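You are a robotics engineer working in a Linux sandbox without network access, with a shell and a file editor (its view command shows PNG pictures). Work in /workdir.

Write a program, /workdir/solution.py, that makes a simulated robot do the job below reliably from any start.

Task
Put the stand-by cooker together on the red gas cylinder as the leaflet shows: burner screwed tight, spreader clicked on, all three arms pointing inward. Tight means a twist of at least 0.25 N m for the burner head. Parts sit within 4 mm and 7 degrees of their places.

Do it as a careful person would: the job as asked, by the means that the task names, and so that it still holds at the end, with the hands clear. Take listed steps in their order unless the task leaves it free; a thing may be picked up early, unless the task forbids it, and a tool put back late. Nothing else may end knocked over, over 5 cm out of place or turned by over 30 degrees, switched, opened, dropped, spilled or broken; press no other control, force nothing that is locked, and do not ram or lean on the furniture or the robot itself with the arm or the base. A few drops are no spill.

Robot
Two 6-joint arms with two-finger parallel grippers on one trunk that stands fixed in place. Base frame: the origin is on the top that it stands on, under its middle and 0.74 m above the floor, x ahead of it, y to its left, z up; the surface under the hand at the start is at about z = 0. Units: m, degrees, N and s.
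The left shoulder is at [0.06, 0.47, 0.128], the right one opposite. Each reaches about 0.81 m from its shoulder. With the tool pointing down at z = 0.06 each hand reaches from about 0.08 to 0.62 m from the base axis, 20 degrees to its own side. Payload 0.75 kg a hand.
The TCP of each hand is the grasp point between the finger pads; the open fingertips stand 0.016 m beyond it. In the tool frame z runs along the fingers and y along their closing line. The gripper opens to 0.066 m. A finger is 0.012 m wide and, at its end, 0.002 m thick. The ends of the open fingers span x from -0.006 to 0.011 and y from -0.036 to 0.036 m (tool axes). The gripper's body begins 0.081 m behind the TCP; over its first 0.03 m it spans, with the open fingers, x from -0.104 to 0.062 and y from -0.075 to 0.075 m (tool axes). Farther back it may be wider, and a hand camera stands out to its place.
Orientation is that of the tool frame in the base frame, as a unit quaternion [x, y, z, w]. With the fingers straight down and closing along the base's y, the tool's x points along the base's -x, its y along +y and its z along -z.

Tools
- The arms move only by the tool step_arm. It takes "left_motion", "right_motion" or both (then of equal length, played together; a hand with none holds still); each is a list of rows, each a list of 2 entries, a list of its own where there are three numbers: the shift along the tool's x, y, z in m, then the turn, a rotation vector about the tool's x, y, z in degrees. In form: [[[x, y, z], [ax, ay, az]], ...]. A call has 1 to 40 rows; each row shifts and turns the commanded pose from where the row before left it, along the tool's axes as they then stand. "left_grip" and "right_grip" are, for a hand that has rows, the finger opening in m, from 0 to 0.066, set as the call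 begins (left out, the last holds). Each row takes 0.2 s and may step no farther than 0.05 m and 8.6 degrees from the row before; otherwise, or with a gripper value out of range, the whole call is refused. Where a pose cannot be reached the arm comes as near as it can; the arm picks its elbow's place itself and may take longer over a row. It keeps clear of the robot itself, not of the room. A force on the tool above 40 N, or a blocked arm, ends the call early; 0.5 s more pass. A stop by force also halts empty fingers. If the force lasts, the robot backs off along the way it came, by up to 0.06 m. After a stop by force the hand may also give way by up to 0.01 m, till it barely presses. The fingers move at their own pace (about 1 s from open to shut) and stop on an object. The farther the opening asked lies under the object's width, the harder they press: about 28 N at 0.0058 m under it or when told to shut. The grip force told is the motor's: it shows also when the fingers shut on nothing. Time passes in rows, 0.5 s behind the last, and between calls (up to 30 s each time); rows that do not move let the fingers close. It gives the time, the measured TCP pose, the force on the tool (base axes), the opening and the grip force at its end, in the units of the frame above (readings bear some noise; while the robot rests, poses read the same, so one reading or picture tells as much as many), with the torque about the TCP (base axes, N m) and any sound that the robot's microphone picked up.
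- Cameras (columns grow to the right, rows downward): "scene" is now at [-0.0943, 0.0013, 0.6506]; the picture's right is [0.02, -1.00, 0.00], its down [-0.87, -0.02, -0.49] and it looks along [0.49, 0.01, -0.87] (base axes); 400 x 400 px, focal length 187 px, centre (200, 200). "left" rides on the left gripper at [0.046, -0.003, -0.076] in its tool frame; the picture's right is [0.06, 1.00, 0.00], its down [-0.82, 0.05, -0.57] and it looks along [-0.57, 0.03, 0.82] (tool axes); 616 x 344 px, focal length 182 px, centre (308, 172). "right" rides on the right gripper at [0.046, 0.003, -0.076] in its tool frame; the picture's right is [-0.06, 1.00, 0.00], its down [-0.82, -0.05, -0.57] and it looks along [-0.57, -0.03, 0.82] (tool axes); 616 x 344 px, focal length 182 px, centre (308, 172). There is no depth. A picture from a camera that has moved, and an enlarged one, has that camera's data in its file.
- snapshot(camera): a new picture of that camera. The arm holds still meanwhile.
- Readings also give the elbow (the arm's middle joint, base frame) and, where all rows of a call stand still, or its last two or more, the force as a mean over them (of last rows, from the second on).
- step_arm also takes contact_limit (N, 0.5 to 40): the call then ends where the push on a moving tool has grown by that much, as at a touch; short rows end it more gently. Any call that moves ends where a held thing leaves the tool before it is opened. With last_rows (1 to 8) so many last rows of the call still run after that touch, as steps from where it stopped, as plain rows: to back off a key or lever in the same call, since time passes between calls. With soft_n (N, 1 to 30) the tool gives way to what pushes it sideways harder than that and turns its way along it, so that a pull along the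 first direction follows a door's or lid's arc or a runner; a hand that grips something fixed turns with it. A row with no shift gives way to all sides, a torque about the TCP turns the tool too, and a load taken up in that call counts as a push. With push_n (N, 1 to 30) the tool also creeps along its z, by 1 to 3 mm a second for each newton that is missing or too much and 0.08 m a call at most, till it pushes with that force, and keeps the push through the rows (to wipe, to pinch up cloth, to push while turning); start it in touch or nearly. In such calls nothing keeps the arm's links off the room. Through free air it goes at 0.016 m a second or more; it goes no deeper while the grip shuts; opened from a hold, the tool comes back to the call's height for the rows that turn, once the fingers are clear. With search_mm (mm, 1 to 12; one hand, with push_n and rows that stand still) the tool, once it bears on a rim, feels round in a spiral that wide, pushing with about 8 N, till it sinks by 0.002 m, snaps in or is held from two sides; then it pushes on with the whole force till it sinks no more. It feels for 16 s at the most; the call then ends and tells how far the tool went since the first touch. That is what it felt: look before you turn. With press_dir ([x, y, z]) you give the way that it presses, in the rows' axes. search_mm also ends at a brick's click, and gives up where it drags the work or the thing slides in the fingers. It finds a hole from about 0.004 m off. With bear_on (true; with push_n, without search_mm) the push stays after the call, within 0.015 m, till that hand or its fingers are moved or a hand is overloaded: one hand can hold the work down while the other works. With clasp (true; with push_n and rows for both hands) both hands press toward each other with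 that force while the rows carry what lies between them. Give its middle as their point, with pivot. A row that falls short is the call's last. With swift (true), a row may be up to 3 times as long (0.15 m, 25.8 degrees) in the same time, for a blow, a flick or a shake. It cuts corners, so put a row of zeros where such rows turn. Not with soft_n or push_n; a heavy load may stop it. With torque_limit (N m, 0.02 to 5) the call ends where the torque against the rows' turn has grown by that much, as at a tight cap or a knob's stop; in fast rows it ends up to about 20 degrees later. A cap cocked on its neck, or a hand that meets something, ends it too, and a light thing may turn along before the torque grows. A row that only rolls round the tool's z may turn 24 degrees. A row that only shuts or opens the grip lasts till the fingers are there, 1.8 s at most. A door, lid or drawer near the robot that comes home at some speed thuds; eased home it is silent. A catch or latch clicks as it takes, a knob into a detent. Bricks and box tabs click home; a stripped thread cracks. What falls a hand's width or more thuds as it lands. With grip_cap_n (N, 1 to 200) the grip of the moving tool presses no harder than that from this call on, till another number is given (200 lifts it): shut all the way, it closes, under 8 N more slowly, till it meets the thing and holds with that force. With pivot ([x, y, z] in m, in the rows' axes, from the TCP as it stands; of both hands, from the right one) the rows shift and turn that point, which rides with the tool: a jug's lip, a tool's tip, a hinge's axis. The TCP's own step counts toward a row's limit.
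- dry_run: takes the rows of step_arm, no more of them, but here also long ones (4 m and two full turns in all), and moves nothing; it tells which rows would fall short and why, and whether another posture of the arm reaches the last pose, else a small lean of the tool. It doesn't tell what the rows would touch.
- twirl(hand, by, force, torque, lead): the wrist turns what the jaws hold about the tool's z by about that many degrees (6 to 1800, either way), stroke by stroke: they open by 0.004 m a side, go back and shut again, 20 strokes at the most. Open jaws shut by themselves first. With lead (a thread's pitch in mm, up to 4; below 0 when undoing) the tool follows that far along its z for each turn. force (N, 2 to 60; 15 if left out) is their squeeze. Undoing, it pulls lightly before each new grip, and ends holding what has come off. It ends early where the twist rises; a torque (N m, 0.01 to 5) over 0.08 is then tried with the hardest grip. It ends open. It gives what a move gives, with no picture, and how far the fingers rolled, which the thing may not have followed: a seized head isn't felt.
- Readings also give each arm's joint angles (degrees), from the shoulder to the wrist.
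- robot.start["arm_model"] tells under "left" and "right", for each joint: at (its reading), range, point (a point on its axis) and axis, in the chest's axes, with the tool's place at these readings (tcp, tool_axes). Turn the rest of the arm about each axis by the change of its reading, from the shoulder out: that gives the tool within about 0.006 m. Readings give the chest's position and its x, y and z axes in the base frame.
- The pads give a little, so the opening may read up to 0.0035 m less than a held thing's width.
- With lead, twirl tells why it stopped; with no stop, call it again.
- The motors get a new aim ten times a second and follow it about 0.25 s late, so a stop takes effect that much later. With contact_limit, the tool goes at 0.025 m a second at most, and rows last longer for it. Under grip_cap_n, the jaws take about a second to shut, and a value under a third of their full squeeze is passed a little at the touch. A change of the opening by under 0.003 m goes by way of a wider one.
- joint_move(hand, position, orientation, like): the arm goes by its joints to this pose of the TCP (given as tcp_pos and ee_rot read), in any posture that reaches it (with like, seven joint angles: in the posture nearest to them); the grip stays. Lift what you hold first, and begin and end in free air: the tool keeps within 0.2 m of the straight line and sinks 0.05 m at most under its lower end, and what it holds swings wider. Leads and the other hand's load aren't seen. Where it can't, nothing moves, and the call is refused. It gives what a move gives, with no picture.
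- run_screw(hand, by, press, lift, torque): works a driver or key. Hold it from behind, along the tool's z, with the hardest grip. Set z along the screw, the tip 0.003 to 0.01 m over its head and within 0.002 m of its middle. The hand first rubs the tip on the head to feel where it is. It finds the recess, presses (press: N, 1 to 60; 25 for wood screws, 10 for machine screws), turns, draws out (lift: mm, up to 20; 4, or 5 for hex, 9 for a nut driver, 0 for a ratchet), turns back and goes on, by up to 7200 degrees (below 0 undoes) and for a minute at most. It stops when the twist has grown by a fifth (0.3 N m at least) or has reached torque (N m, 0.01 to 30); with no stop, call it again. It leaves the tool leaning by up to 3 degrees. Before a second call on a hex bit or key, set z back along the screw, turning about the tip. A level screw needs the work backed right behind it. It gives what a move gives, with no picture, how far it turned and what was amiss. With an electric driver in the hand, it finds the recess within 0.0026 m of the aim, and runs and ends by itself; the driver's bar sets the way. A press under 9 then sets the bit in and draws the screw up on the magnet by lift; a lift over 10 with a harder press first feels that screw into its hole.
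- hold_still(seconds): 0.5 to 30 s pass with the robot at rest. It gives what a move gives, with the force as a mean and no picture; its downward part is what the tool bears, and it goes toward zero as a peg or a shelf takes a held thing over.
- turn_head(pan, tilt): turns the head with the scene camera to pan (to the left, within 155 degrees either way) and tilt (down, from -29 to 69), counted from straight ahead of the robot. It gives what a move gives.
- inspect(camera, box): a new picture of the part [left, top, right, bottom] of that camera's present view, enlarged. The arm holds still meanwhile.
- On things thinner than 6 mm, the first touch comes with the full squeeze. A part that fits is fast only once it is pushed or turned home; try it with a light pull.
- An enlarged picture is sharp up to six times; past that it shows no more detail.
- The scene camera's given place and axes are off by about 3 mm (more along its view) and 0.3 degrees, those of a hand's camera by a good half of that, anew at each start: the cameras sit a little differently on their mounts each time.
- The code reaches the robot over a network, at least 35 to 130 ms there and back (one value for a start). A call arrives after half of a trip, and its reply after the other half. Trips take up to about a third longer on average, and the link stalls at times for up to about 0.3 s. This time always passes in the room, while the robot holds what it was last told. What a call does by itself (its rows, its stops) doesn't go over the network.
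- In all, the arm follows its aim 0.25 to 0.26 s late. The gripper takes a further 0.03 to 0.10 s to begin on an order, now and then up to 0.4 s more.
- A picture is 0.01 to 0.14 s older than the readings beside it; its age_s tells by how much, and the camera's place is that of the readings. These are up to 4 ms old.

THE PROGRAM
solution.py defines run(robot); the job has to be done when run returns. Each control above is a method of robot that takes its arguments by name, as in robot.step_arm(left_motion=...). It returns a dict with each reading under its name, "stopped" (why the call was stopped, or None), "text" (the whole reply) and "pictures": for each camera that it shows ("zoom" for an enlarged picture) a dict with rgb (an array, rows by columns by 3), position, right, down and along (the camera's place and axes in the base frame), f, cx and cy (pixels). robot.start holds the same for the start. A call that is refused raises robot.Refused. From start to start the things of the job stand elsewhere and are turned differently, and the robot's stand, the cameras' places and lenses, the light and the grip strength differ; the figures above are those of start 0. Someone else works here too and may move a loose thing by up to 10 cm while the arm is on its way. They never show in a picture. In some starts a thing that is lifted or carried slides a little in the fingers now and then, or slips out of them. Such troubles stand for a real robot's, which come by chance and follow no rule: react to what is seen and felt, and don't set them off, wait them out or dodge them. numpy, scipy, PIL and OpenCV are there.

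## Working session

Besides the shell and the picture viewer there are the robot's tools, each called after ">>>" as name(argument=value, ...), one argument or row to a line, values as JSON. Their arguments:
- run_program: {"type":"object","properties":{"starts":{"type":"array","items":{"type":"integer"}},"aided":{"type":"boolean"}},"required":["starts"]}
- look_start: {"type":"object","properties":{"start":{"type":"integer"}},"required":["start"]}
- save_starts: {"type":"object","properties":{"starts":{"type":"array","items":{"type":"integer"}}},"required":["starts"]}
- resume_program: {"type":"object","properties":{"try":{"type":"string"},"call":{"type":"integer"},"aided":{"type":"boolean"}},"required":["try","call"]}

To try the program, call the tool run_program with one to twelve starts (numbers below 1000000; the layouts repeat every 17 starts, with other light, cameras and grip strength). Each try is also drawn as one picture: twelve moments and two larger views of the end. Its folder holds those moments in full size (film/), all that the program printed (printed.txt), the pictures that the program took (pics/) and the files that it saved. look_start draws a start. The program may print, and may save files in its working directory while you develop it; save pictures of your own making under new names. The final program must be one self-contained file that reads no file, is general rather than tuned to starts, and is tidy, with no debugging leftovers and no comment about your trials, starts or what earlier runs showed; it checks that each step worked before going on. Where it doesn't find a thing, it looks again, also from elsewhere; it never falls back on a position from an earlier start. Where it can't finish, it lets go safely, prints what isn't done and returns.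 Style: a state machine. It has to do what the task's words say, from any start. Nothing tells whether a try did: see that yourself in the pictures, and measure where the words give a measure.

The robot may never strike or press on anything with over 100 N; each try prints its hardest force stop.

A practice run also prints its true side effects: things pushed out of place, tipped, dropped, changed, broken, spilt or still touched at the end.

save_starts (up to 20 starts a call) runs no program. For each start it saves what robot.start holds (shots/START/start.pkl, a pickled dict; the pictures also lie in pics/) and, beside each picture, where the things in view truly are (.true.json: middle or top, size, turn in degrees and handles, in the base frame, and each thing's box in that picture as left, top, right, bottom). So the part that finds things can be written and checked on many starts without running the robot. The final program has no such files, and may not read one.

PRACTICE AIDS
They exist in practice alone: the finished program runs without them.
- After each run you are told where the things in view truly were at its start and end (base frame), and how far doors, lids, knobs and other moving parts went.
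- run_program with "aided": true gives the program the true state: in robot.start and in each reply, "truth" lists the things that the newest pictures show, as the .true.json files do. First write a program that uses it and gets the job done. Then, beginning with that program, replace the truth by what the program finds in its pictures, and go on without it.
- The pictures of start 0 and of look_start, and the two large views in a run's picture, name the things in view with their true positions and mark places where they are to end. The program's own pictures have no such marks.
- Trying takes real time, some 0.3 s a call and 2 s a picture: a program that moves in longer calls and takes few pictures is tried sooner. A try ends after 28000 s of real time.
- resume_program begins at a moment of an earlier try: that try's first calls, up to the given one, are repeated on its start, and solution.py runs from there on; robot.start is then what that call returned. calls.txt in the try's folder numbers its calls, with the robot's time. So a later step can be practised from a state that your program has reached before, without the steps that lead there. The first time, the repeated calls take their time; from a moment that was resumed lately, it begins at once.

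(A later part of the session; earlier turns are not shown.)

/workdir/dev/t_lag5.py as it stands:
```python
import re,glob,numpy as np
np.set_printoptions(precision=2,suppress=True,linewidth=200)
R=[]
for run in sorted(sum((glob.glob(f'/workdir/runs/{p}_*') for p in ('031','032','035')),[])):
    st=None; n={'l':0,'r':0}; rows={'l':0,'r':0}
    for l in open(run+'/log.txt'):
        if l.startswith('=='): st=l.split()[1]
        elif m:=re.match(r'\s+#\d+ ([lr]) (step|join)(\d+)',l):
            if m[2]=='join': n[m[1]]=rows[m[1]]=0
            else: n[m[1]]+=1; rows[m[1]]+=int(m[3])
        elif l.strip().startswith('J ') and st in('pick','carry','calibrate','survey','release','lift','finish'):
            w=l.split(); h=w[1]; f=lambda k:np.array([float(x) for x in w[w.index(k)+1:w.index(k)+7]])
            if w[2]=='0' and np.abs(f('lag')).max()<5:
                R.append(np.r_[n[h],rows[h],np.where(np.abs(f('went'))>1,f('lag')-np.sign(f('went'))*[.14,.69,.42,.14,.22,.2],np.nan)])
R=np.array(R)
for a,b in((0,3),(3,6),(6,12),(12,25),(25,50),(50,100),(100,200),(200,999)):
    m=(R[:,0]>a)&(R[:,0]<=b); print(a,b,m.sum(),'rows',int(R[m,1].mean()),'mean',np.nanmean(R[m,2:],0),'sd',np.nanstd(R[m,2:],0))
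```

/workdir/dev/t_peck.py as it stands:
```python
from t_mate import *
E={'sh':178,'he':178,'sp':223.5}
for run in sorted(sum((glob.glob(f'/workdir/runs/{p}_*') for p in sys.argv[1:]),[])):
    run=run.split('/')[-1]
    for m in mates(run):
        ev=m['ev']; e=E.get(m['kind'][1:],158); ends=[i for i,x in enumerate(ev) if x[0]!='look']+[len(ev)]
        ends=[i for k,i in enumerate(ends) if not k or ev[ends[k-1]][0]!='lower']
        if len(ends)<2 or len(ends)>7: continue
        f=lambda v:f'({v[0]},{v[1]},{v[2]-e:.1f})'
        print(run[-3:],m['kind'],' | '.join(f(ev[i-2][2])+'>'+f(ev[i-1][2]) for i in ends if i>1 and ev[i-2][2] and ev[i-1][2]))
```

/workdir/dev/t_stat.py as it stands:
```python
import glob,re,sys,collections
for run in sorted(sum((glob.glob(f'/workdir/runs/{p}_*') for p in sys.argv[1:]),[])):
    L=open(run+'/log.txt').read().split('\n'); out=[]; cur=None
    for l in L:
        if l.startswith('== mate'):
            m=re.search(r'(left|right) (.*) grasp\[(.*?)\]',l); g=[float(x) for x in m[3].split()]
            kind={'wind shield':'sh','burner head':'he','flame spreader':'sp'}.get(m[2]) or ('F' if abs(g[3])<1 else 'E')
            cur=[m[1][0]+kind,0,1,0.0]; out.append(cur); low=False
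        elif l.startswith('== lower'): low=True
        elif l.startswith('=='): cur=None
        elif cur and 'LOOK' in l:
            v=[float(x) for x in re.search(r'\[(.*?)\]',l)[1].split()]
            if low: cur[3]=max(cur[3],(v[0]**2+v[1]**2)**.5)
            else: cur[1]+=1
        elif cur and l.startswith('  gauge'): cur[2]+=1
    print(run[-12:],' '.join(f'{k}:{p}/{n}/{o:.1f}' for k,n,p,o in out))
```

>>> run_program(
  starts=[257,265,272,273,275,276,278,279,283,284,287,288],
  aided=true,
)

```text
start 257: the program ran to its end; ended at 1422 s after 608 calls; force stops 0; side effects: none; picture: runs/037_start257/film.png
truly, at the start (base frame, m): small gas cylinder middle [0.306, 0.08, 0.089], turned -99.0 degrees; wind shield middle [0.072, 0.161, 0.017], turned -173.0 degrees; pot support arm middle [0.298, -0.114, 0.073], turned -105.0 degrees; pot support arm middle [0.351, -0.128, 0.073], turned -105.0 degrees; pot support arm middle [0.404, -0.142, 0.073], turned -105.0 degrees; burner head middle [0.456, 0.311, 0.024], turned -7.0 degrees; flame spreader middle [0.248, 0.279, 0.006], turned 154.0 degrees; arm holder middle [0.35, -0.132, 0.026], turned -105.0 degrees; burner board middle [0.397, 0.249, 0.011], turned -90.0 degrees; fresh quail egg middle [0.25, -0.255, 0.023], turned 139.0 degrees; fresh quail egg middle [0.2, -0.255, 0.023], turned 127.0 degrees; fresh quail egg middle [0.25, -0.305, 0.023], turned -177.0 degrees; upper egg tier middle [0.395, -0.295, 0.01], turned -90.0 degrees; fresh quail egg middle [0.2, -0.305, 0.023], turned 49.0 degrees; pulp egg holder middle [0.225, -0.305, 0.007], turned -90.0 degrees; stand-by cooker leaflet middle [0.609, 0.096, 0.133], turned -91.0 degrees
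truly, at the end (base frame, m): small gas cylinder middle [0.306, 0.08, 0.089], turned -99.0 degrees; wind shield middle [0.306, 0.081, 0.175], turned 141.0 degrees; pot support arm middle [0.286, 0.131, 0.185], turned 111.0 degrees; pot support arm middle [0.359, 0.072, 0.185], turned -9.0 degrees; pot support arm middle [0.272, 0.038, 0.185], turned -129.0 degrees; burner head middle [0.306, 0.08, 0.192], turned 108.0 degrees; flame spreader middle [0.306, 0.08, 0.223], turned 126.0 degrees; fresh quail egg middle [0.2, -0.355, 0.023], turned 5.0 degrees; fresh quail egg middle [0.25, -0.355, 0.023], turned -147.0 degrees; egg rack base middle [0.29, -0.51, 0.016], turned -90.0 degrees; fresh quail egg middle [0.2, -0.305, 0.023], turned 49.0 degrees; fresh quail egg middle [0.25, -0.305, 0.023], turned -177.0 degrees; napkin middle [0.371, 0.458, 0.017], its own corners [[0.443, 0.549, 0.005], [0.281, 0.556, 0.005], [0.278, 0.361, 0.005], [0.471, 0.362, 0.031]], 43% lying open; pulp egg holder middle [0.225, -0.305, 0.007], turned -90.0 degrees; fresh quail egg middle [0.2, -0.255, 0.023], turned 127.0 degrees; fresh quail egg middle [0.25, -0.255, 0.023], turned 139.0 degrees
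choose: the burner head was not found
choose: the burner head was not found
choose: the burner head was not found
choose: the burner head was not found
The cooker is put together.

start 265: the program ran to its end; ended at 1011 s after 524 calls; force stops 0; side effects: none; picture: runs/037_start265/film.png
truly, at the start (base frame, m): small gas cylinder middle [0.315, 0.174, 0.089], turned -98.0 degrees; wind shield middle [0.223, 0.402, 0.017], turned -100.0 degrees; pot support arm middle [0.287, -0.024, 0.073], turned -81.0 degrees; pot support arm middle [0.341, -0.015, 0.073], turned -81.0 degrees; pot support arm middle [0.395, -0.007, 0.073], turned -81.0 degrees; burner head middle [0.475, 0.12, 0.032], turned -13.0 degrees; flame spreader middle [0.473, 0.206, 0.006], turned 104.0 degrees; arm holder middle [0.342, -0.02, 0.026], turned -81.0 degrees; burner board middle [0.43, 0.352, 0.011], turned -90.0 degrees; fresh quail egg middle [0.3, -0.155, 0.023], turned 139.0 degrees; fresh quail egg middle [0.25, -0.155, 0.023], turned 127.0 degrees; fresh quail egg middle [0.3, -0.205, 0.023], turned -177.0 degrees; fresh quail egg middle [0.25, -0.205, 0.023], turned 49.0 degrees; napkin middle [0.421, 0.556, 0.017], its own corners [[0.494, 0.646, 0.005], [0.332, 0.653, 0.005], [0.328, 0.458, 0.005], [0.52, 0.459, 0.031]], 43% lying open; pulp egg holder middle [0.275, -0.205, 0.007], turned -90.0 degrees; fresh quail egg middle [0.3, -0.255, 0.023], turned -147.0 degrees
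truly, at the end (base frame, m): small gas cylinder middle [0.314, 0.174, 0.089], turned -98.0 degrees; wind shield middle [0.314, 0.175, 0.175], turned 169.0 degrees; pot support arm middle [0.368, 0.166, 0.185], turned -8.0 degrees; pot support arm middle [0.295, 0.224, 0.185], turned 112.0 degrees; pot support arm middle [0.281, 0.131, 0.185], turned -128.0 degrees; burner head middle [0.314, 0.174, 0.192], turned 7.0 degrees; flame spreader middle [0.314, 0.174, 0.223], turned -168.0 degrees; egg rack base middle [0.34, -0.41, 0.016], turned -90.0 degrees; fresh quail egg middle [0.25, -0.255, 0.023], turned 5.0 degrees; fresh quail egg middle [0.3, -0.255, 0.023], turned -147.0 degrees; napkin middle [0.421, 0.556, 0.017], its own corners [[0.494, 0.646, 0.005], [0.332, 0.653, 0.005], [0.328, 0.458, 0.005], [0.52, 0.459, 0.031]], 43% lying open; fresh quail egg middle [0.25, -0.205, 0.023], turned 49.0 degrees; fresh quail egg middle [0.3, -0.205, 0.023], turned -177.0 degrees; burner board middle [0.43, 0.352, 0.011], turned -90.0 degrees; pulp egg holder middle [0.275, -0.205, 0.007], turned -90.0 degrees; fresh quail egg middle [0.25, -0.155, 0.023], turned 127.0 degrees
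lift: the holder came up with the arm
lift: the pot support arm slid in the fingers
The cooker is put together.

start 272: the program ran to its end; ended at 789 s after 458 calls; force stops 0; side effects: none; picture: runs/037_start272/film.png
truly, at the start (base frame, m): small gas cylinder middle [0.315, 0.045, 0.089], turned -86.0 degrees; wind shield middle [0.12, 0.14, 0.017], turned 137.0 degrees; pot support arm middle [0.213, -0.154, 0.073], turned -86.0 degrees; pot support arm middle [0.268, -0.151, 0.073], turned -86.0 degrees; pot support arm middle [0.323, -0.147, 0.073], turned -86.0 degrees; burner head middle [0.489, 0.112, 0.032], turned -152.0 degrees; flame spreader middle [0.387, 0.247, 0.014], turned 72.0 degrees; arm holder middle [0.268, -0.155, 0.026], turned -86.0 degrees; fresh quail egg middle [0.25, -0.305, 0.023], turned 127.0 degrees; fresh quail egg middle [0.3, -0.305, 0.023], turned 139.0 degrees; burner board middle [0.427, 0.225, 0.011], turned -84.0 degrees; fresh quail egg middle [0.25, -0.355, 0.023], turned 49.0 degrees; fresh quail egg middle [0.3, -0.355, 0.023], turned -177.0 degrees; pulp egg holder middle [0.275, -0.355, 0.007], turned -90.0 degrees; fresh quail egg middle [0.25, -0.405, 0.023], turned 5.0 degrees; fresh quail egg middle [0.3, -0.405, 0.023], turned -147.0 degrees
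truly, at the end (base frame, m): small gas cylinder middle [0.315, 0.045, 0.089], turned -86.0 degrees; wind shield middle [0.316, 0.045, 0.175], turned 34.0 degrees; pot support arm middle [0.369, 0.049, 0.185], turned 4.0 degrees; pot support arm middle [0.285, 0.09, 0.185], turned 124.0 degrees; pot support arm middle [0.291, -0.004, 0.185], turned -116.0 degrees; burner head middle [0.315, 0.045, 0.192], turned 179.0 degrees; flame spreader middle [0.315, 0.045, 0.223], turned 167.0 degrees; fresh quail egg middle [0.25, -0.405, 0.023], turned 5.0 degrees; fresh quail egg middle [0.25, -0.355, 0.023], turned 49.0 degrees; fresh quail egg middle [0.3, -0.405, 0.023], turned -147.0 degrees; fresh quail egg middle [0.3, -0.355, 0.023], turned -177.0 degrees; fresh quail egg middle [0.25, -0.305, 0.023], turned 127.0 degrees; pulp egg holder middle [0.275, -0.355, 0.007], turned -90.0 degrees; fresh quail egg middle [0.3, -0.305, 0.023], turned 139.0 degrees; egg rack base middle [0.34, -0.56, 0.016], turned -90.0 degrees; napkin middle [0.421, 0.406, 0.017], its own corners [[0.494, 0.496, 0.005], [0.331, 0.504, 0.005], [0.328, 0.309, 0.005], [0.52, 0.309, 0.031]], 43% lying open
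The cooker is put together.

start 273: the program ran to its end; ended at 821 s after 452 calls; force stops 0; side effects: none; picture: runs/037_start273/film.png
truly, at the start (base frame, m): small gas cylinder middle [0.351, 0.148, 0.089], turned 178.0 degrees; wind shield middle [0.106, 0.267, 0.017], turned -3.0 degrees; pot support arm middle [0.156, -0.04, 0.073], turned -124.0 degrees; pot support arm middle [0.202, -0.07, 0.073], turned -124.0 degrees; pot support arm middle [0.248, -0.101, 0.073], turned -124.0 degrees; burner head middle [0.1, 0.154, 0.032], turned 76.0 degrees; flame spreader middle [0.334, 0.359, 0.01], turned -150.0 degrees; burner board middle [0.371, 0.301, 0.011], turned -91.0 degrees; egg rack base middle [0.29, -0.46, 0.016], turned -90.0 degrees; stand-by cooker leaflet middle [0.601, 0.213, 0.133], turned -93.0 degrees; fresh quail egg middle [0.25, -0.305, 0.023], turned -147.0 degrees; fresh quail egg middle [0.2, -0.305, 0.023], turned 5.0 degrees; napkin middle [0.371, 0.506, 0.017], its own corners [[0.444, 0.596, 0.005], [0.282, 0.603, 0.005], [0.278, 0.408, 0.005], [0.47, 0.409, 0.031]], 43% lying open; fresh quail egg middle [0.25, -0.255, 0.023], turned -177.0 degrees; fresh quail egg middle [0.2, -0.255, 0.023], turned 49.0 degrees; boiling rack leaflet middle [0.609, -0.46, 0.133], turned -90.0 degrees
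truly, at the end (base frame, m): small gas cylinder middle [0.35, 0.148, 0.089], turned 179.0 degrees; wind shield middle [0.35, 0.147, 0.175], turned 86.0 degrees; pot support arm middle [0.398, 0.173, 0.185], turned 29.0 degrees; pot support arm middle [0.349, 0.093, 0.185], turned -91.0 degrees; pot support arm middle [0.304, 0.176, 0.185], turned 149.0 degrees; burner head middle [0.35, 0.148, 0.192], turned 38.0 degrees; flame spreader middle [0.35, 0.148, 0.223], turned 142.0 degrees; egg rack base middle [0.29, -0.46, 0.016], turned -90.0 degrees; fresh quail egg middle [0.2, -0.305, 0.023], turned 5.0 degrees; fresh quail egg middle [0.25, -0.305, 0.023], turned -147.0 degrees; napkin middle [0.371, 0.507, 0.017], its own corners [[0.444, 0.596, 0.005], [0.281, 0.604, 0.005], [0.278, 0.41, 0.005], [0.47, 0.409, 0.031]], 43% lying open; fresh quail egg middle [0.2, -0.255, 0.023], turned 49.0 degrees; fresh quail egg middle [0.25, -0.255, 0.023], turned -177.0 degrees; pulp egg holder middle [0.225, -0.255, 0.007], turned -90.0 degrees; washing tray middle [0.373, 0.606, 0.02], turned -90.0 degrees; fresh quail egg middle [0.2, -0.205, 0.023], turned 127.0 degrees
pick: the wind shield is not where it was
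The cooker is put together.

start 275: the program ran to its end; ended at 854 s after 463 calls; force stops 0; side effects: none; picture: runs/037_start275/film.png
truly, at the start (base frame, m): small gas cylinder middle [0.327, 0.007, 0.089], turned -90.0 degrees; wind shield middle [0.226, 0.198, 0.017], turned 177.0 degrees; pot support arm middle [0.224, -0.15, 0.073], turned -101.0 degrees; pot support arm middle [0.278, -0.16, 0.073], turned -101.0 degrees; pot support arm middle [0.332, -0.171, 0.073], turned -101.0 degrees; burner head middle [0.49, 0.219, 0.024], turned -25.0 degrees; flame spreader middle [0.388, 0.166, 0.014], turned -98.0 degrees; arm holder middle [0.278, -0.164, 0.026], turned -101.0 degrees; fresh quail egg middle [0.3, -0.355, 0.023], turned 139.0 degrees; fresh quail egg middle [0.25, -0.355, 0.023], turned 127.0 degrees; burner board middle [0.427, 0.161, 0.011], turned -98.0 degrees; fresh quail egg middle [0.3, -0.405, 0.023], turned -177.0 degrees; fresh quail egg middle [0.25, -0.405, 0.023], turned 49.0 degrees; pulp egg holder middle [0.275, -0.405, 0.007], turned -90.0 degrees; fresh quail egg middle [0.3, -0.455, 0.023], turned -147.0 degrees; fresh quail egg middle [0.25, -0.455, 0.023], turned 5.0 degrees
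truly, at the end (base frame, m): small gas cylinder middle [0.327, 0.007, 0.089], turned -90.0 degrees; wind shield middle [0.328, 0.007, 0.175], turned 94.0 degrees; pot support arm middle [0.381, 0.007, 0.185], turned 0.0 degrees; pot support arm middle [0.3, -0.04, 0.185], turned -120.0 degrees; pot support arm middle [0.3, 0.054, 0.185], turned 120.0 degrees; burner head middle [0.327, 0.007, 0.192], turned 69.0 degrees; flame spreader middle [0.327, 0.007, 0.223], turned 21.0 degrees; fresh quail egg middle [0.25, -0.455, 0.023], turned 5.0 degrees; fresh quail egg middle [0.25, -0.405, 0.023], turned 49.0 degrees; fresh quail egg middle [0.3, -0.455, 0.023], turned -147.0 degrees; fresh quail egg middle [0.25, -0.355, 0.023], turned 127.0 degrees; fresh quail egg middle [0.3, -0.405, 0.023], turned -177.0 degrees; fresh quail egg middle [0.3, -0.355, 0.023], turned 139.0 degrees; pulp egg holder middle [0.275, -0.405, 0.007], turned -90.0 degrees; egg rack base middle [0.34, -0.61, 0.016], turned -90.0 degrees; washing tray middle [0.422, 0.458, 0.02], turned -90.0 degrees
The cooker is put together.

start 276: the program ran to its end; ended at 798 s after 435 calls; force stops 0; side effects: none; picture: runs/037_start276/film.png
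truly, at the start (base frame, m): small gas cylinder middle [0.224, -0.033, 0.089], turned -82.0 degrees; wind shield middle [0.142, 0.211, 0.017], turned 163.0 degrees; pot support arm middle [0.323, -0.196, 0.073], turned -106.0 degrees; pot support arm middle [0.376, -0.212, 0.073], turned -106.0 degrees; pot support arm middle [0.429, -0.227, 0.073], turned -106.0 degrees; burner head middle [0.412, -0.105, 0.032], turned 8.0 degrees; flame spreader middle [0.357, 0.192, 0.014], turned -94.0 degrees; arm holder middle [0.374, -0.216, 0.026], turned -106.0 degrees; fresh quail egg middle [0.25, -0.355, 0.023], turned 139.0 degrees; fresh quail egg middle [0.2, -0.355, 0.023], turned 127.0 degrees; fresh quail egg middle [0.25, -0.405, 0.023], turned -177.0 degrees; burner board middle [0.396, 0.172, 0.011], turned -75.0 degrees; upper egg tier middle [0.395, -0.395, 0.01], turned -90.0 degrees; fresh quail egg middle [0.2, -0.405, 0.023], turned 49.0 degrees; pulp egg holder middle [0.225, -0.405, 0.007], turned -90.0 degrees; fresh quail egg middle [0.25, -0.455, 0.023], turned -147.0 degrees
truly, at the end (base frame, m): small gas cylinder middle [0.223, -0.033, 0.089], turned -82.0 degrees; wind shield middle [0.224, -0.033, 0.175], turned 41.0 degrees; pot support arm middle [0.277, -0.026, 0.185], turned 8.0 degrees; pot support arm middle [0.203, -0.083, 0.185], turned -112.0 degrees; pot support arm middle [0.19, 0.01, 0.185], turned 128.0 degrees; burner head middle [0.223, -0.033, 0.192], turned 5.0 degrees; flame spreader middle [0.223, -0.033, 0.223], turned -176.0 degrees; fresh quail egg middle [0.2, -0.455, 0.023], turned 5.0 degrees; fresh quail egg middle [0.25, -0.455, 0.023], turned -147.0 degrees; fresh quail egg middle [0.2, -0.405, 0.023],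 turned 49.0 degrees; fresh quail egg middle [0.25, -0.405, 0.023], turned -177.0 degrees; fresh quail egg middle [0.2, -0.355, 0.023], turned 127.0 degrees; fresh quail egg middle [0.25, -0.355, 0.023], turned 139.0 degrees; pulp egg holder middle [0.225, -0.405, 0.007], turned -90.0 degrees; egg rack base middle [0.29, -0.61, 0.016], turned -90.0 degrees; washing tray middle [0.373, 0.455, 0.02], turned -90.0 degrees
The cooker is put together.

start 278: the program ran to its end; ended at 899 s after 425 calls; force stops 0; side effects: none; picture: runs/037_start278/film.png
truly, at the start (base frame, m): small gas cylinder middle [0.292, -0.039, 0.089], turned -86.0 degrees; wind shield middle [0.154, 0.159, 0.017], turned 157.0 degrees; pot support arm middle [0.307, -0.205, 0.073], turned -93.0 degrees; pot support arm middle [0.362, -0.208, 0.073], turned -93.0 degrees; pot support arm middle [0.417, -0.21, 0.073], turned -93.0 degrees; burner head middle [0.444, -0.009, 0.032], turned 33.0 degrees; flame spreader middle [0.361, 0.142, 0.014], turned -13.0 degrees; washing tray middle [0.373, 0.455, 0.02], turned -90.0 degrees; tea towel middle [0.374, 0.55, 0.018], its own corners [[0.286, 0.644, 0.041], [0.278, 0.45, 0.006], [0.474, 0.442, 0.005], [0.462, 0.651, 0.007]], 39% lying open; arm holder middle [0.362, -0.212, 0.026], turned -93.0 degrees; fresh quail egg middle [0.25, -0.355, 0.023], turned 139.0 degrees; napkin middle [0.371, 0.356, 0.017], its own corners [[0.444, 0.446, 0.005], [0.282, 0.453, 0.005], [0.278, 0.258, 0.005], [0.47, 0.259, 0.031]], 43% lying open; fresh quail egg middle [0.2, -0.355, 0.023], turned 127.0 degrees; fresh quail egg middle [0.25, -0.405, 0.023], turned -177.0 degrees; fresh quail egg middle [0.2, -0.405, 0.023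], turned 49.0 degrees; pulp egg holder middle [0.225, -0.405, 0.007], turned -90.0 degrees
truly, at the end (base frame, m): small gas cylinder middle [0.293, -0.042, 0.089], turned -88.0 degrees; wind shield middle [0.292, -0.042, 0.175], turned 85.0 degrees; pot support arm middle [0.347, -0.04, 0.185], turned 3.0 degrees; pot support arm middle [0.263, 0.004, 0.185], turned 123.0 degrees; pot support arm middle [0.268, -0.09, 0.185], turned -118.0 degrees; burner head middle [0.293, -0.042, 0.192], turned 65.0 degrees; flame spreader middle [0.293, -0.042, 0.224], turned 60.0 degrees; fresh quail egg middle [0.2, -0.455, 0.023], turned 5.0 degrees; fresh quail egg middle [0.25, -0.455, 0.023], turned -147.0 degrees; fresh quail egg middle [0.2, -0.405, 0.023], turned 49.0 degrees; fresh quail egg middle [0.25, -0.405, 0.023], turned -177.0 degrees; fresh quail egg middle [0.2, -0.355, 0.023], turned 127.0 degrees; fresh quail egg middle [0.25, -0.355, 0.023], turned 139.0 degrees; pulp egg holder middle [0.225, -0.405, 0.007], turned -90.0 degrees; egg rack base middle [0.29, -0.61, 0.016], turned -90.0 degrees; washing tray middle [0.373, 0.455, 0.02], turned -90.0 degrees
pick: the burner head is not where it was
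lay: the burner head has to be taken anew
pick: the burner head lies otherwise than planned for
carry: the left hand was stopped: stopped in row 39 (left hand): the held thing left the tool; the commanded pose is now the measured one
The cooker is put together.

start 279: the program ran to its end; ended at 982 s after 509 calls; force stops 0; side effects: none; picture: runs/037_start279/film.png
truly, at the start (base frame, m): small gas cylinder middle [0.266, 0.075, 0.089], turned -81.0 degrees; wind shield middle [0.229, 0.256, 0.017], turned -91.0 degrees; pot support arm middle [0.23, -0.12, 0.073], turned -74.0 degrees; pot support arm middle [0.283, -0.105, 0.073], turned -74.0 degrees; pot support arm middle [0.336, -0.091, 0.073], turned -74.0 degrees; burner head middle [0.437, 0.112, 0.032], turned 77.0 degrees; flame spreader middle [0.343, 0.281, 0.014], turned 171.0 degrees; arm holder middle [0.284, -0.11, 0.026], turned -74.0 degrees; burner board middle [0.403, 0.288, 0.011], turned -95.0 degrees; fresh quail egg middle [0.25, -0.255, 0.023], turned 139.0 degrees; fresh quail egg middle [0.2, -0.255, 0.023], turned 127.0 degrees; fresh quail egg middle [0.25, -0.305, 0.023], turned -177.0 degrees; fresh quail egg middle [0.2, -0.305, 0.023], turned 49.0 degrees; stand-by cooker leaflet middle [0.602, 0.03, 0.133], turned -92.0 degrees; pulp egg holder middle [0.225, -0.305, 0.007], turned -90.0 degrees; upper egg tier middle [0.395, -0.295, 0.01], turned -90.0 degrees
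truly, at the end (base frame, m): small gas cylinder middle [0.266, 0.075, 0.089], turned -81.0 degrees; wind shield middle [0.266, 0.074, 0.175], turned -49.0 degrees; pot support arm middle [0.233, 0.118, 0.185], turned 129.0 degrees; pot support arm middle [0.32, 0.084, 0.185], turned 9.0 degrees; pot support arm middle [0.247, 0.025, 0.185], turned -111.0 degrees; burner head middle [0.266, 0.075, 0.192], turned -104.0 degrees; flame spreader middle [0.266, 0.075, 0.223], turned -170.0 degrees; fresh quail egg middle [0.2, -0.355, 0.023], turned 5.0 degrees; fresh quail egg middle [0.25, -0.355, 0.023], turned -147.0 degrees; egg rack base middle [0.29, -0.51, 0.016], turned -90.0 degrees; fresh quail egg middle [0.2, -0.305, 0.023], turned 49.0 degrees; fresh quail egg middle [0.25, -0.305, 0.023], turned -177.0 degrees; napkin middle [0.371, 0.456, 0.017], its own corners [[0.444, 0.546, 0.005], [0.281, 0.554, 0.005], [0.278, 0.359, 0.005], [0.47, 0.359, 0.031]], 43% lying open; pulp egg holder middle [0.225, -0.305, 0.007], turned -90.0 degrees; fresh quail egg middle [0.2, -0.255, 0.023], turned 127.0 degrees; fresh quail egg middle [0.25, -0.255, 0.023], turned 139.0 degrees
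lift: the pot support arm slid in the fingers
lift: the pot support arm slid in the fingers
lift: the pot support arm slid in the fingers
lift: the pot support arm slid in the fingers
lift: the holder came up with the arm
The cooker is put together.

start 283: the program ran to its end; ended at 871 s after 469 calls; force stops 0; side effects: none; picture: runs/037_start283/film.png
truly, at the start (base frame, m): small gas cylinder middle [0.299, 0.106, 0.089], turned -89.0 degrees; wind shield middle [0.187, 0.292, 0.017], turned -147.0 degrees; pot support arm middle [0.255, -0.118, 0.073], turned -92.0 degrees; pot support arm middle [0.31, -0.119, 0.073], turned -92.0 degrees; pot support arm middle [0.365, -0.121, 0.073], turned -92.0 degrees; burner head middle [0.451, -0.05, 0.032], turned 121.0 degrees; flame spreader middle [0.448, 0.128, 0.006], turned -14.0 degrees; arm holder middle [0.31, -0.124, 0.026], turned -92.0 degrees; fresh quail egg middle [0.3, -0.255, 0.023], turned 139.0 degrees; fresh quail egg middle [0.25, -0.255, 0.023], turned 127.0 degrees; fresh quail egg middle [0.3, -0.305, 0.023], turned -177.0 degrees; burner board middle [0.43, 0.252, 0.011], turned -90.0 degrees; fresh quail egg middle [0.25, -0.305, 0.023], turned 49.0 degrees; pulp egg holder middle [0.275, -0.305, 0.007], turned -90.0 degrees; fresh quail egg middle [0.3, -0.355, 0.023], turned -147.0 degrees; upper egg tier middle [0.445, -0.295, 0.01], turned -90.0 degrees
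truly, at the end (base frame, m): small gas cylinder middle [0.299, 0.106, 0.089], turned -89.0 degrees; wind shield middle [0.298, 0.106, 0.175], turned 15.0 degrees; pot support arm middle [0.353, 0.107, 0.185], turned 1.0 degrees; pot support arm middle [0.273, 0.058, 0.185], turned -119.0 degrees; pot support arm middle [0.271, 0.153, 0.185], turned 121.0 degrees; burner head middle [0.299, 0.106, 0.192], turned 151.0 degrees; flame spreader middle [0.299, 0.106, 0.223], turned 27.0 degrees; fresh quail egg middle [0.25, -0.355, 0.023], turned 5.0 degrees; fresh quail egg middle [0.3, -0.355, 0.023], turned -147.0 degrees; fresh quail egg middle [0.25, -0.305, 0.023], turned 49.0 degrees; egg rack base middle [0.34, -0.51, 0.016], turned -90.0 degrees; fresh quail egg middle [0.3, -0.305, 0.023], turned -177.0 degrees; pulp egg holder middle [0.275, -0.305, 0.007], turned -90.0 degrees; fresh quail egg middle [0.25, -0.255, 0.023], turned 127.0 degrees; fresh quail egg middle [0.3, -0.255, 0.023], turned 139.0 degrees; napkin middle [0.421, 0.456, 0.017], its own corners [[0.494, 0.546, 0.005], [0.331, 0.554, 0.005], [0.328, 0.359, 0.005], [0.52, 0.359, 0.031]], 43% lying open
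The cooker is put together.

start 284: the program ran to its end; ended at 1172 s after 611 calls; force stops 0; side effects: none; picture: runs/037_start284/film.png
truly, at the start (base frame, m): small gas cylinder middle [0.248, 0.035, 0.089], turned -103.0 degrees; wind shield middle [0.141, 0.235, 0.017], turned 13.0 degrees; pot support arm middle [0.207, -0.154, 0.073], turned -80.0 degrees; pot support arm middle [0.261, -0.145, 0.073], turned -80.0 degrees; pot support arm middle [0.315, -0.136, 0.073], turned -80.0 degrees; burner head middle [0.413, -0.122, 0.032], turned 138.0 degrees; flame spreader middle [0.381, 0.254, 0.012], turned 96.0 degrees; arm holder middle [0.262, -0.149, 0.026], turned -80.0 degrees; burner board middle [0.348, 0.21, 0.011], turned -98.0 degrees; stand-by cooker leaflet middle [0.586, 0.062, 0.133], turned -90.0 degrees; fresh quail egg middle [0.25, -0.305, 0.023], turned 139.0 degrees; fresh quail egg middle [0.2, -0.305, 0.023], turned 127.0 degrees; fresh quail egg middle [0.25, -0.355, 0.023], turned -177.0 degrees; upper egg tier middle [0.395, -0.345, 0.01], turned -90.0 degrees; fresh quail egg middle [0.2, -0.355, 0.023], turned 49.0 degrees; pulp egg holder middle [0.225, -0.355, 0.007], turned -90.0 degrees
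truly, at the end (base frame, m): small gas cylinder middle [0.248, 0.035, 0.089], turned -104.0 degrees; wind shield middle [0.248, 0.035, 0.175], turned 120.0 degrees; pot support arm middle [0.233, 0.087, 0.185], turned 106.0 degrees; pot support arm middle [0.3, 0.022, 0.185], turned -14.0 degrees; pot support arm middle [0.21, -0.005, 0.185], turned -134.0 degrees; burner head middle [0.248, 0.035, 0.192], turned 81.0 degrees; flame spreader middle [0.248, 0.035, 0.223], turned -139.0 degrees; fresh quail egg middle [0.2, -0.405, 0.023], turned 5.0 degrees; fresh quail egg middle [0.25, -0.405, 0.023], turned -147.0 degrees; fresh quail egg middle [0.2, -0.355, 0.023], turned 49.0 degrees; fresh quail egg middle [0.25, -0.355, 0.023], turned -177.0 degrees; fresh quail egg middle [0.2, -0.305, 0.023], turned 127.0 degrees; pulp egg holder middle [0.225, -0.355, 0.007], turned -90.0 degrees; egg rack base middle [0.29, -0.56, 0.016], turned -90.0 degrees; fresh quail egg middle [0.25, -0.305, 0.023], turned 139.0 degrees; napkin middle [0.371, 0.406, 0.017], its own corners [[0.444, 0.496, 0.005], [0.281, 0.504, 0.005], [0.278, 0.309, 0.005], [0.47, 0.309, 0.031]], 43% lying open
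lift: the wind shield is no longer held
carry: the left hand was stopped: stopped in row 10 (left hand): the held thing left the tool; the commanded pose is now the measured one
lift: the pot support arm slid in the fingers
lift: the pot support arm slid in the fingers
lift: the pot support arm slid in the fingers
lift: the pot support arm slid in the fingers
The cooker is put together.

start 287: the program ran to its end; ended at 971 s after 557 calls; force stops 0; side effects: none; picture: runs/037_start287/film.png
truly, at the start (base frame, m): small gas cylinder middle [0.227, 0.068, 0.089], turned -91.0 degrees; wind shield middle [0.102, 0.261, 0.017], turned -86.0 degrees; pot support arm middle [0.122, -0.119, 0.073], turned -89.0 degrees; pot support arm middle [0.177, -0.118, 0.073], turned -89.0 degrees; pot support arm middle [0.232, -0.117, 0.073], turned -89.0 degrees; burner head middle [0.375, 0.171, 0.032], turned 52.0 degrees; flame spreader middle [0.277, 0.246, 0.014], turned 105.0 degrees; arm holder middle [0.177, -0.122, 0.026], turned -89.0 degrees; burner board middle [0.344, 0.231, 0.011], turned -87.0 degrees; fresh quail egg middle [0.2, -0.255, 0.023], turned 139.0 degrees; fresh quail egg middle [0.15, -0.255, 0.023], turned 127.0 degrees; stand-by cooker leaflet middle [0.537, 0.095, 0.133], turned -90.0 degrees; fresh quail egg middle [0.2, -0.305, 0.023], turned -177.0 degrees; upper egg tier middle [0.345, -0.295, 0.01], turned -90.0 degrees; fresh quail egg middle [0.15, -0.305, 0.023], turned 49.0 degrees; pulp egg holder middle [0.175, -0.305, 0.007], turned -90.0 degrees
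truly, at the end (base frame, m): small gas cylinder middle [0.228, 0.068, 0.089], turned -93.0 degrees; wind shield middle [0.228, 0.067, 0.175], turned 94.0 degrees; pot support arm middle [0.282, 0.065, 0.185], turned -3.0 degrees; pot support arm middle [0.198, 0.023, 0.185], turned -123.0 degrees; pot support arm middle [0.203, 0.117, 0.185], turned 117.0 degrees; burner head middle [0.228, 0.068, 0.192], turned 27.0 degrees; flame spreader middle [0.228, 0.068, 0.223], turned -30.0 degrees; fresh quail egg middle [0.2, -0.355, 0.023], turned -147.0 degrees; egg rack base middle [0.24, -0.51, 0.016], turned -90.0 degrees; fresh quail egg middle [0.15, -0.355, 0.023], turned 5.0 degrees; napkin middle [0.321, 0.456, 0.017], its own corners [[0.394, 0.546, 0.005], [0.231, 0.554, 0.005], [0.228, 0.359, 0.005], [0.42, 0.359, 0.031]], 43% lying open; fresh quail egg middle [0.2, -0.305, 0.023], turned -177.0 degrees; fresh quail egg middle [0.15, -0.305, 0.023], turned 49.0 degrees; pulp egg holder middle [0.175, -0.305, 0.007], turned -90.0 degrees; washing tray middle [0.323, 0.555, 0.02], turned -90.0 degrees; fresh quail egg middle [0.2, -0.255, 0.023], turned 139.0 degrees
lift: the pot support arm slid in the fingers
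lift: the pot support arm slid in the fingers
The cooker is put together.

start 288: the program ran to its end; ended at 808 s after 431 calls; force stops 0; side effects: none; picture: runs/037_start288/film.png
truly, at the start (base frame, m): small gas cylinder middle [0.271, 0.018, 0.089], turned -90.0 degrees; wind shield middle [0.148, 0.206, 0.017], turned 168.0 degrees; pot support arm middle [0.288, -0.179, 0.073], turned -98.0 degrees; pot support arm middle [0.343, -0.187, 0.073], turned -98.0 degrees; pot support arm middle [0.397, -0.195, 0.073], turned -98.0 degrees; burner head middle [0.478, -0.029, 0.032], turned 42.0 degrees; flame spreader middle [0.423, 0.207, 0.014], turned -121.0 degrees; arm holder middle [0.342, -0.191, 0.026], turned -98.0 degrees; fresh quail egg middle [0.3, -0.305, 0.023], turned 139.0 degrees; burner board middle [0.436, 0.191, 0.011], turned -103.0 degrees; fresh quail egg middle [0.25, -0.305, 0.023], turned 127.0 degrees; fresh quail egg middle [0.3, -0.355, 0.023], turned -177.0 degrees; fresh quail egg middle [0.25, -0.355, 0.023], turned 49.0 degrees; pulp egg holder middle [0.275, -0.355, 0.007], turned -90.0 degrees; upper egg tier middle [0.445, -0.345, 0.01], turned -90.0 degrees; fresh quail egg middle [0.3, -0.405, 0.023], turned -147.0 degrees
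truly, at the end (base frame, m): small gas cylinder middle [0.27, 0.024, 0.089], turned -93.0 degrees; wind shield middle [0.27, 0.023, 0.175], turned 71.0 degrees; pot support arm middle [0.324, 0.022, 0.185], turned -3.0 degrees; pot support arm middle [0.244, 0.073, 0.185], turned 118.0 degrees; pot support arm middle [0.24, -0.021, 0.185], turned -123.0 degrees; burner head middle [0.27, 0.024, 0.192], turned 41.0 degrees; flame spreader middle [0.27, 0.024, 0.223], turned 26.0 degrees; fresh quail egg middle [0.25, -0.405, 0.023], turned 5.0 degrees; fresh quail egg middle [0.3, -0.405, 0.023], turned -147.0 degrees; fresh quail egg middle [0.25, -0.355, 0.023], turned 49.0 degrees; fresh quail egg middle [0.3, -0.355, 0.023], turned -177.0 degrees; fresh quail egg middle [0.25, -0.305, 0.023], turned 127.0 degrees; pulp egg holder middle [0.275, -0.355, 0.007], turned -90.0 degrees; egg rack base middle [0.34, -0.56, 0.016], turned -90.0 degrees; fresh quail egg middle [0.3, -0.305, 0.023], turned 139.0 degrees; napkin middle [0.421, 0.406, 0.017], its own corners [[0.494, 0.496, 0.005], [0.332, 0.503, 0.005], [0.328, 0.308, 0.005], [0.52, 0.309, 0.031]], 43% lying open
The cooker is put together.
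```

```bash
cd /workdir/dev; mkdir -p old/r037; cp p*.py old/r037/; python3 t_stat.py 037; grep -E '^!!|^END' ../runs/037_*/log.txt | cut -c9-170; python3 t_peck.py 037; python3 t_lag5.py >/dev/null; sed -i "s/('031','032','035')/('037',)/" t_lag5.py; python3 t_lag5.py 2>/dev/null
```

```text
037_start257 lsh:1/3/0.8 lhe:4/15/1.1 lsp:1/4/0.0 rF:2/11/1.3 lE:1/5/0.9 rE:2/7/0.4
037_start265 lsh:1/4/1.5 lhe:2/11/0.7 lsp:1/3/0.0 rF:1/5/0.6 lF:1/3/0.6 rF:1/4/0.7 lE:1/3/0.9
037_start272 lsh:4/15/1.1 lhe:1/3/1.2 lsp:2/11/0.0 rF:1/3/0.4 rE:1/5/0.8 rE:1/4/0.5
037_start273 lsh:1/3/0.5 lhe:1/2/0.9 lsp:1/3/0.0 lF:1/3/0.3 rE:4/22/1.3 rF:1/2/1.2
037_start275 lsh:1/6/0.5 lhe:2/10/0.7 lsp:1/3/0.0 rE:1/4/0.7 rE:2/9/0.5 rF:1/3/0.4
037_start276 lsh:1/4/0.2 rhe:1/4/1.2 lsp:1/3/0.0 rE:1/6/1.3 rE:3/15/0.1 rF:1/4/0.9
037_start278 lsh:1/3/0.6 lhe:1/3/0.3 lsp:1/5/0.0 rF:1/3/0.9 rE:1/3/1.8 rE:1/4/0.4
037_start279 lsh:1/3/0.3 lhe:1/2/1.2 lsp:2/6/0.0 rF:1/4/0.8 lF:1/3/0.6 rF:1/3/0.6 rE:2/6/0.6
037_start283 lsh:1/3/0.8 lhe:1/5/0.7 lsp:1/3/0.0 rF:1/4/1.2 lF:1/4/1.3 rE:1/6/1.0 rF:2/12/0.7
037_start284 lsh:1/4/1.0 rhe:1/2/0.0 lsp:2/10/0.0 rF:1/3/0.8 lE:1/3/0.5 rE:1/4/0.4 rE:2/9/0.5
037_start287 lsh:1/4/0.7 lhe:2/11/1.1 lsp:2/7/0.0 rF:1/3/1.2 lF:1/4/0.7 rE:2/9/1.0 rE:2/9/0.3
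037_start288 lsh:2/6/1.2 rhe:1/3/0.8 lsp:2/7/0.0 rF:1/2/0.8 rE:2/11/0.8 rE:1/6/1.2
037_start257/log.txt:!! search Setback('the burner head was not found')
037_start257/log.txt:!! choose Setback('the burner head was not found')
037_start257/log.txt:!! search Setback('the burner head was not found')
037_start257/log.txt:!! choose Setback('the burner head was not found')
037_start257/log.txt:!! search Setback('the burner head was not found')
037_start257/log.txt:!! choose Setback('the burner head was not found')
037_start257/log.txt:!! search Setback('the burner head was not found')
037_start257/log.txt:!! choose Setback('the burner head was not found')
037_start257/log.txt:END [] {'burner head on the stud': 4} real=2517 calls=608
037_start265/log.txt:!! lift Setback('the holder came up with the arm')
037_start265/log.txt:!! lift Setback('the pot support arm slid in the fingers')
037_start265/log.txt:END [] {'arm 1 in its socket': 1, 'arm 2 in its socket': 1} real=1831 calls=524
037_start272/log.txt:END [] {} real=1576 calls=458
037_start273/log.txt:!! pick Lost('the wind shield is not where it was')
037_start273/log.txt:END [] {'wind shield on the stud': 1} real=1617 calls=452
037_start275/log.txt:END [] {} real=1660 calls=463
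037_start276/log.txt:END [] {} real=1565 calls=435
037_start278/log.txt:!! pick Lost('the burner head is not where it was')
037_start278/log.txt:!! lay Laid('the burner head has to be taken anew')
037_start278/log.txt:!! pick Turned('the burner head lies otherwise than planned for')
037_start278/log.txt:!! carry Setback('the left hand was stopped: stopped in row 39 (left hand): the held thing left the tool; the commanded pose is now the measu
037_start278/log.txt:END [] {'burner head on the stud': 3, 'flame spreader clicked on': 1} real=1707 calls=425
037_start279/log.txt:!! lift Setback('the pot support arm slid in the fingers')
037_start279/log.txt:!! lift Setback('the pot support arm slid in the fingers')
037_start279/log.txt:!! lift Setback('the pot support arm slid in the fingers')
037_start279/log.txt:!! lift Setback('the pot support arm slid in the fingers')
037_start279/log.txt:!! lift Setback('the holder came up with the arm')
037_start279/log.txt:END [] {'arm 1 in its socket': 1, 'arm 2 in its socket': 3, 'arm 3 in its socket': 1} real=1903 calls=509
037_start283/log.txt:END [] {} real=1683 calls=469
037_start284/log.txt:!! lift Setback('the wind shield is no longer held')
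037_start284/log.txt:!! carry Setback('the left hand was stopped: stopped in row 10 (left hand): the held thing left the tool; the commanded pose is now the measu
037_start284/log.txt:!! lift Setback('the pot support arm slid in the fingers')
037_start284/log.txt:!! lift Setback('the pot support arm slid in the fingers')
037_start284/log.txt:!! lift Setback('the pot support arm slid in the fingers')
037_start284/log.txt:!! lift Setback('the pot support arm slid in the fingers')
037_start284/log.txt:END [] {'wind shield on the stud': 1, 'flame spreader clicked on': 1, 'arm 1 in its socket': 1, 'arm 2 in its socket': 3} real=2023 calls=611
037_start287/log.txt:!! lift Setback('the pot support arm slid in the fingers')
037_start287/log.txt:!! lift Setback('the pot support arm slid in the fingers')
037_start287/log.txt:END [] {'arm 3 in its socket': 2} real=1855 calls=557
037_start288/log.txt:END [] {} real=1606 calls=431
257 lhe (0.3,-0.1,2.5)>(1.2,0.1,1.0) | (-1.1,-0.3,6.2)>(0.1,0.8,-0.3) | (0.2,-0.6,7.0)>(2.1,0.0,0.7) | (-1.4,-0.5,5.2)>(-0.8,-0.1,-4.1)
257 rF (2.2,0.2,-1.3)>(2.1,0.3,-1.4) | (-0.6,-0.1,5.5)>(1.3,0.4,-3.5)
257 rE (-0.3,0.4,3.7)>(-1.6,-0.9,0.4) | (-0.1,0.3,6.4)>(-0.2,0.8,-6.2)
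265 lhe (0.8,-0.7,-1.1)>(0.7,-0.7,-1.2) | (-1.4,0.9,7.1)>(0.1,-0.5,-4.0)
272 lsh (-1.1,-0.1,6.1)>(0.0,-0.2,-0.5) | (-1.1,0.2,6.0)>(0.3,-0.0,0.3) | (0.7,0.4,7.1)>(1.5,0.3,1.0) | (-2.3,-0.1,7.0)>(-1.0,0.2,-2.6)
272 lsp (-0.5,-0.4,-1.7)>(-0.5,-0.4,-1.7) | (0.2,0.5,-1.8)>(0.2,0.5,-2.3)
273 rE (-1.8,-0.3,2.6)>(-1.7,-0.5,0.6) | (-0.8,-0.8,7.4)>(-0.7,0.6,2.5) | (0.9,-2.1,3.9)>(0.7,-0.4,2.3) | (-0.5,-1.4,-0.8)>(-0.3,-1.4,-2.4)
275 lhe (-0.0,1.1,-0.5)>(0.1,1.1,-0.6) | (0.8,0.4,-1.3)>(1.0,0.6,-3.0)
275 rE (-0.3,-0.4,6.6)>(0.0,-2.3,1.6) | (0.0,1.7,7.1)>(-0.2,0.3,-6.1)
276 rE (-0.6,0.5,-1.7)>(-0.4,0.7,-2.0) | (0.5,-0.0,3.2)>(-1.5,1.7,1.1) | (1.9,-0.8,5.2)>(-0.1,0.0,-4.4)
279 lsp (-0.2,1.3,6.1)>(0.7,-2.0,-0.3) | (0.2,1.6,6.4)>(0.3,0.1,-5.1)
279 rE (-1.8,0.0,-0.6)>(-1.5,-0.2,-0.8) | (0.0,-0.2,5.5)>(-0.2,0.2,-4.8)
283 rF (-0.2,-0.1,-0.9)>(0.1,0.1,-1.4) | (0.4,-0.4,-1.7)>(0.5,-0.2,-4.7)
284 lsp (1.2,-0.4,-0.9)>(0.3,0.0,-2.1) | (-0.5,0.7,-2.2)>(-0.6,0.5,-2.2)
284 rE (-0.4,0.1,3.3)>(-0.6,-3.5,1.1) | (0.3,1.1,4.1)>(-0.4,-0.1,-5.9)
287 lhe (-0.2,-0.5,-0.6)>(-0.4,-0.2,-0.9) | (-1.4,0.8,5.2)>(-0.5,0.1,-3.0)
287 lsp (0.6,0.8,-1.6)>(0.4,0.4,-2.0) | (0.0,-0.6,-2.1)>(0.1,-0.2,-3.4)
287 rE (-1.2,-0.3,-1.4)>(-0.9,-0.8,-1.8) | (-0.1,0.1,6.3)>(0.4,1.6,-5.3)
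287 rE (-0.5,0.4,2.2)>(-0.4,1.6,1.2) | (-0.6,-0.4,4.8)>(0.4,-0.1,-3.4)
288 lsh (-0.5,0.1,7.1)>(0.9,-0.8,1.0) | (-1.2,-0.2,5.5)>(-0.9,-0.5,-4.0)
288 lsp (-0.9,0.5,-1.3)>(-1.0,0.4,-1.3) | (1.2,-0.6,6.4)>(-0.5,0.2,-4.8)
288 rE (0.9,0.0,2.2)>(1.1,-1.9,1.7) | (0.1,1.8,4.1)>(-0.3,0.6,-4.2)
0 3 138 rows 34 mean [-0.   -0.49 -0.46  0.06  0.    0.02] sd [0.25 0.62 0.35 0.25 0.26 0.3 ]
3 6 113 rows 70 mean [-0.04 -0.54 -0.5  -0.08 -0.02 -0.02] sd [0.17 0.51 0.26 0.22 0.23 0.28]
6 12 186 rows 120 mean [-0.02 -0.84 -0.58  0.12  0.01 -0.01] sd [0.08 0.31 0.28 0.21 0.24 0.17]
12 25 113 rows 201 mean [ 0.04 -0.68 -0.69 -0.02  0.1   0.  ] sd [0.23 0.57 0.44 0.19 0.33 0.26]
25 50 223 rows 340 mean [-0.05 -0.74 -0.59 -0.05  0.05 -0.03] sd [0.44 0.64 0.4  0.27 0.31 0.39]
50 100 194 rows 602 mean [ 0.01 -0.62 -0.63  0.03 -0.02 -0.  ] sd [0.3  0.68 0.35 0.28 0.29 0.31]
100 200 90 rows 868 mean [ 0.07 -0.63 -0.61  0.01  0.   -0.05] sd [0.47 0.65 0.31 0.44 0.26 0.45]
```

```bash
cd /workdir/dev; grep -E 'spot burner|== (search|survey)|sweep' ../runs/037_start257/log.txt | sed -n '1,60p' | cut -c1-200 | grep -B4 -E 'spot burner' | head -50; echo; grep -E 'spot burner' ../runs/037_start257/log.txt | cut -c1-100 | uniq -c
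```

```text
     sweep 104x441 8.2s [(0.36, [478.0, 364.0, 10.0]), (0.35, [466.0, 350.0, 11.0]), (0.34, [451.0, 323.0, 61.0])]
     sweep 104x22101 33.0s [(0.46, [527.0, 253.0, 2.0]), (0.33, [207.0, -350.0, 10.0]), (0.3, [138.0, -341.0, 8.0])]
     sweep 104x441 3.8s [(0.29, [198.0, -348.0, 8.0]), (0.29, [187.0, -342.0, 62.0]), (0.27, [207.0, -348.0, 10.0])]
     sweep 104x441 6.1s [(0.28, [185.0, -346.0, 11.0]), (0.27, [163.0, -375.0, 17.0]), (0.25, [179.0, -334.0, 2.0])]
  spot burner head False [0. 0. 0. 0. 0. 0.]
--
     sweep 49x9 0.9s [(0.79, [310.0, 80.0, 3.0]), (0.55, [308.0, 81.0, 1.0]), (0.4, [310.0, 81.0, 0.0])]
     sweep 1x625 0.9s [(0.88, [309.0, 84.0, 160.0]), (0.78, [309.0, 84.0, 159.0]), (0.76, [310.0, 83.0, 162.0])]
== search #70 t=160 real=414
     sweep 104x22763 11.5s [(0.23, [81.0, -319.0, 60.0]), (0.23, [99.0, -321.0, 60.0]), (0.18, [469.0, 0.0, 25.0])]
  spot burner head False [0. 0. 0. 0. 0. 0.]
     sweep 104x22763 20.5s [(0.0, [667.0, 309.0, 25.0]), (0.0, [683.0, 317.0, 25.0]), (0.0, [656.0, 372.0, 25.0])]
  spot burner head False [0. 0. 0. 0. 0. 0.]
     sweep 104x22763 16.3s [(0.0, [337.0, -293.0, 10.0]), (0.0, [321.0, -333.0, 10.0]), (0.0, [337.0, -281.0, 10.0])]
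  spot burner head False [0. 0. 0. 0. 0. 0.]
     sweep 104x22763 16.3s [(0.0, [686.0, 508.0, 25.0]), (0.0, [682.0, 496.0, 25.0]), (0.0, [666.0, 456.0, 25.0])]
  spot burner head False [0. 0. 0. 0. 0. 0.]
     sweep 104x22763 17.6s [(0.64, [499.0, -311.0, 25.0]), (0.61, [495.0, -306.0, 25.0]), (0.59, [384.0, -311.0, 17.0])]
     sweep 104x441 2.2s [(0.4, [382.0, -328.0, 17.0]), (0.4, [385.0, -316.0, 17.0]), (0.35, [385.0, -314.0, 17.0])]
  spot burner head False [0. 0. 0. 0. 0. 0.]
     sweep 104x22763 15.0s [(0.09, [33.0, 224.0, 25.0]), (0.06, [19.0, 288.0, 25.0]), (0.04, [30.0, 236.0, 25.0])]
  spot burner head False [0. 0. 0. 0. 0. 0.]
     sweep 104x22763 17.7s [(0.13, [430.0, 47.0, 25.0]), (0.11, [414.0, 39.0, 25.0]), (0.07, [444.0, 55.0, 25.0])]
  spot burner head False [0. 0. 0. 0. 0. 0.]
--
     sweep 104x441 2.4s [(0.27, [538.0, 249.0, 62.0]), (0.23, [530.0, 248.0, 2.0]), (0.23, [505.0, 244.0, 25.0])]
     sweep 104x441 2.4s [(0.3, [42.0, 301.0, 10.0]), (0.29, [58.0, 301.0, 10.0]), (0.28, [49.0, 302.0, 9.0])]
     sweep 104x22646 10.7s [(0.43, [526.0, 253.0, 2.0]), (0.41, [496.0, 50.0, 10.0]), (0.12, [510.0, 154.0, 11.0])]
     sweep 104x441 2.1s [(0.27, [538.0, 249.0, 62.0]), (0.24, [530.0, 249.0, 2.0]), (0.23, [522.0, 294.0, 11.0])]
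  spot burner head False [0. 0. 0. 0. 0. 0.]

     32   spot burner head False [0. 0. 0. 0. 0. 0.]
      1   spot burner head True [457.2 284.5  17.2 -59.2  58.8  73.6]
```

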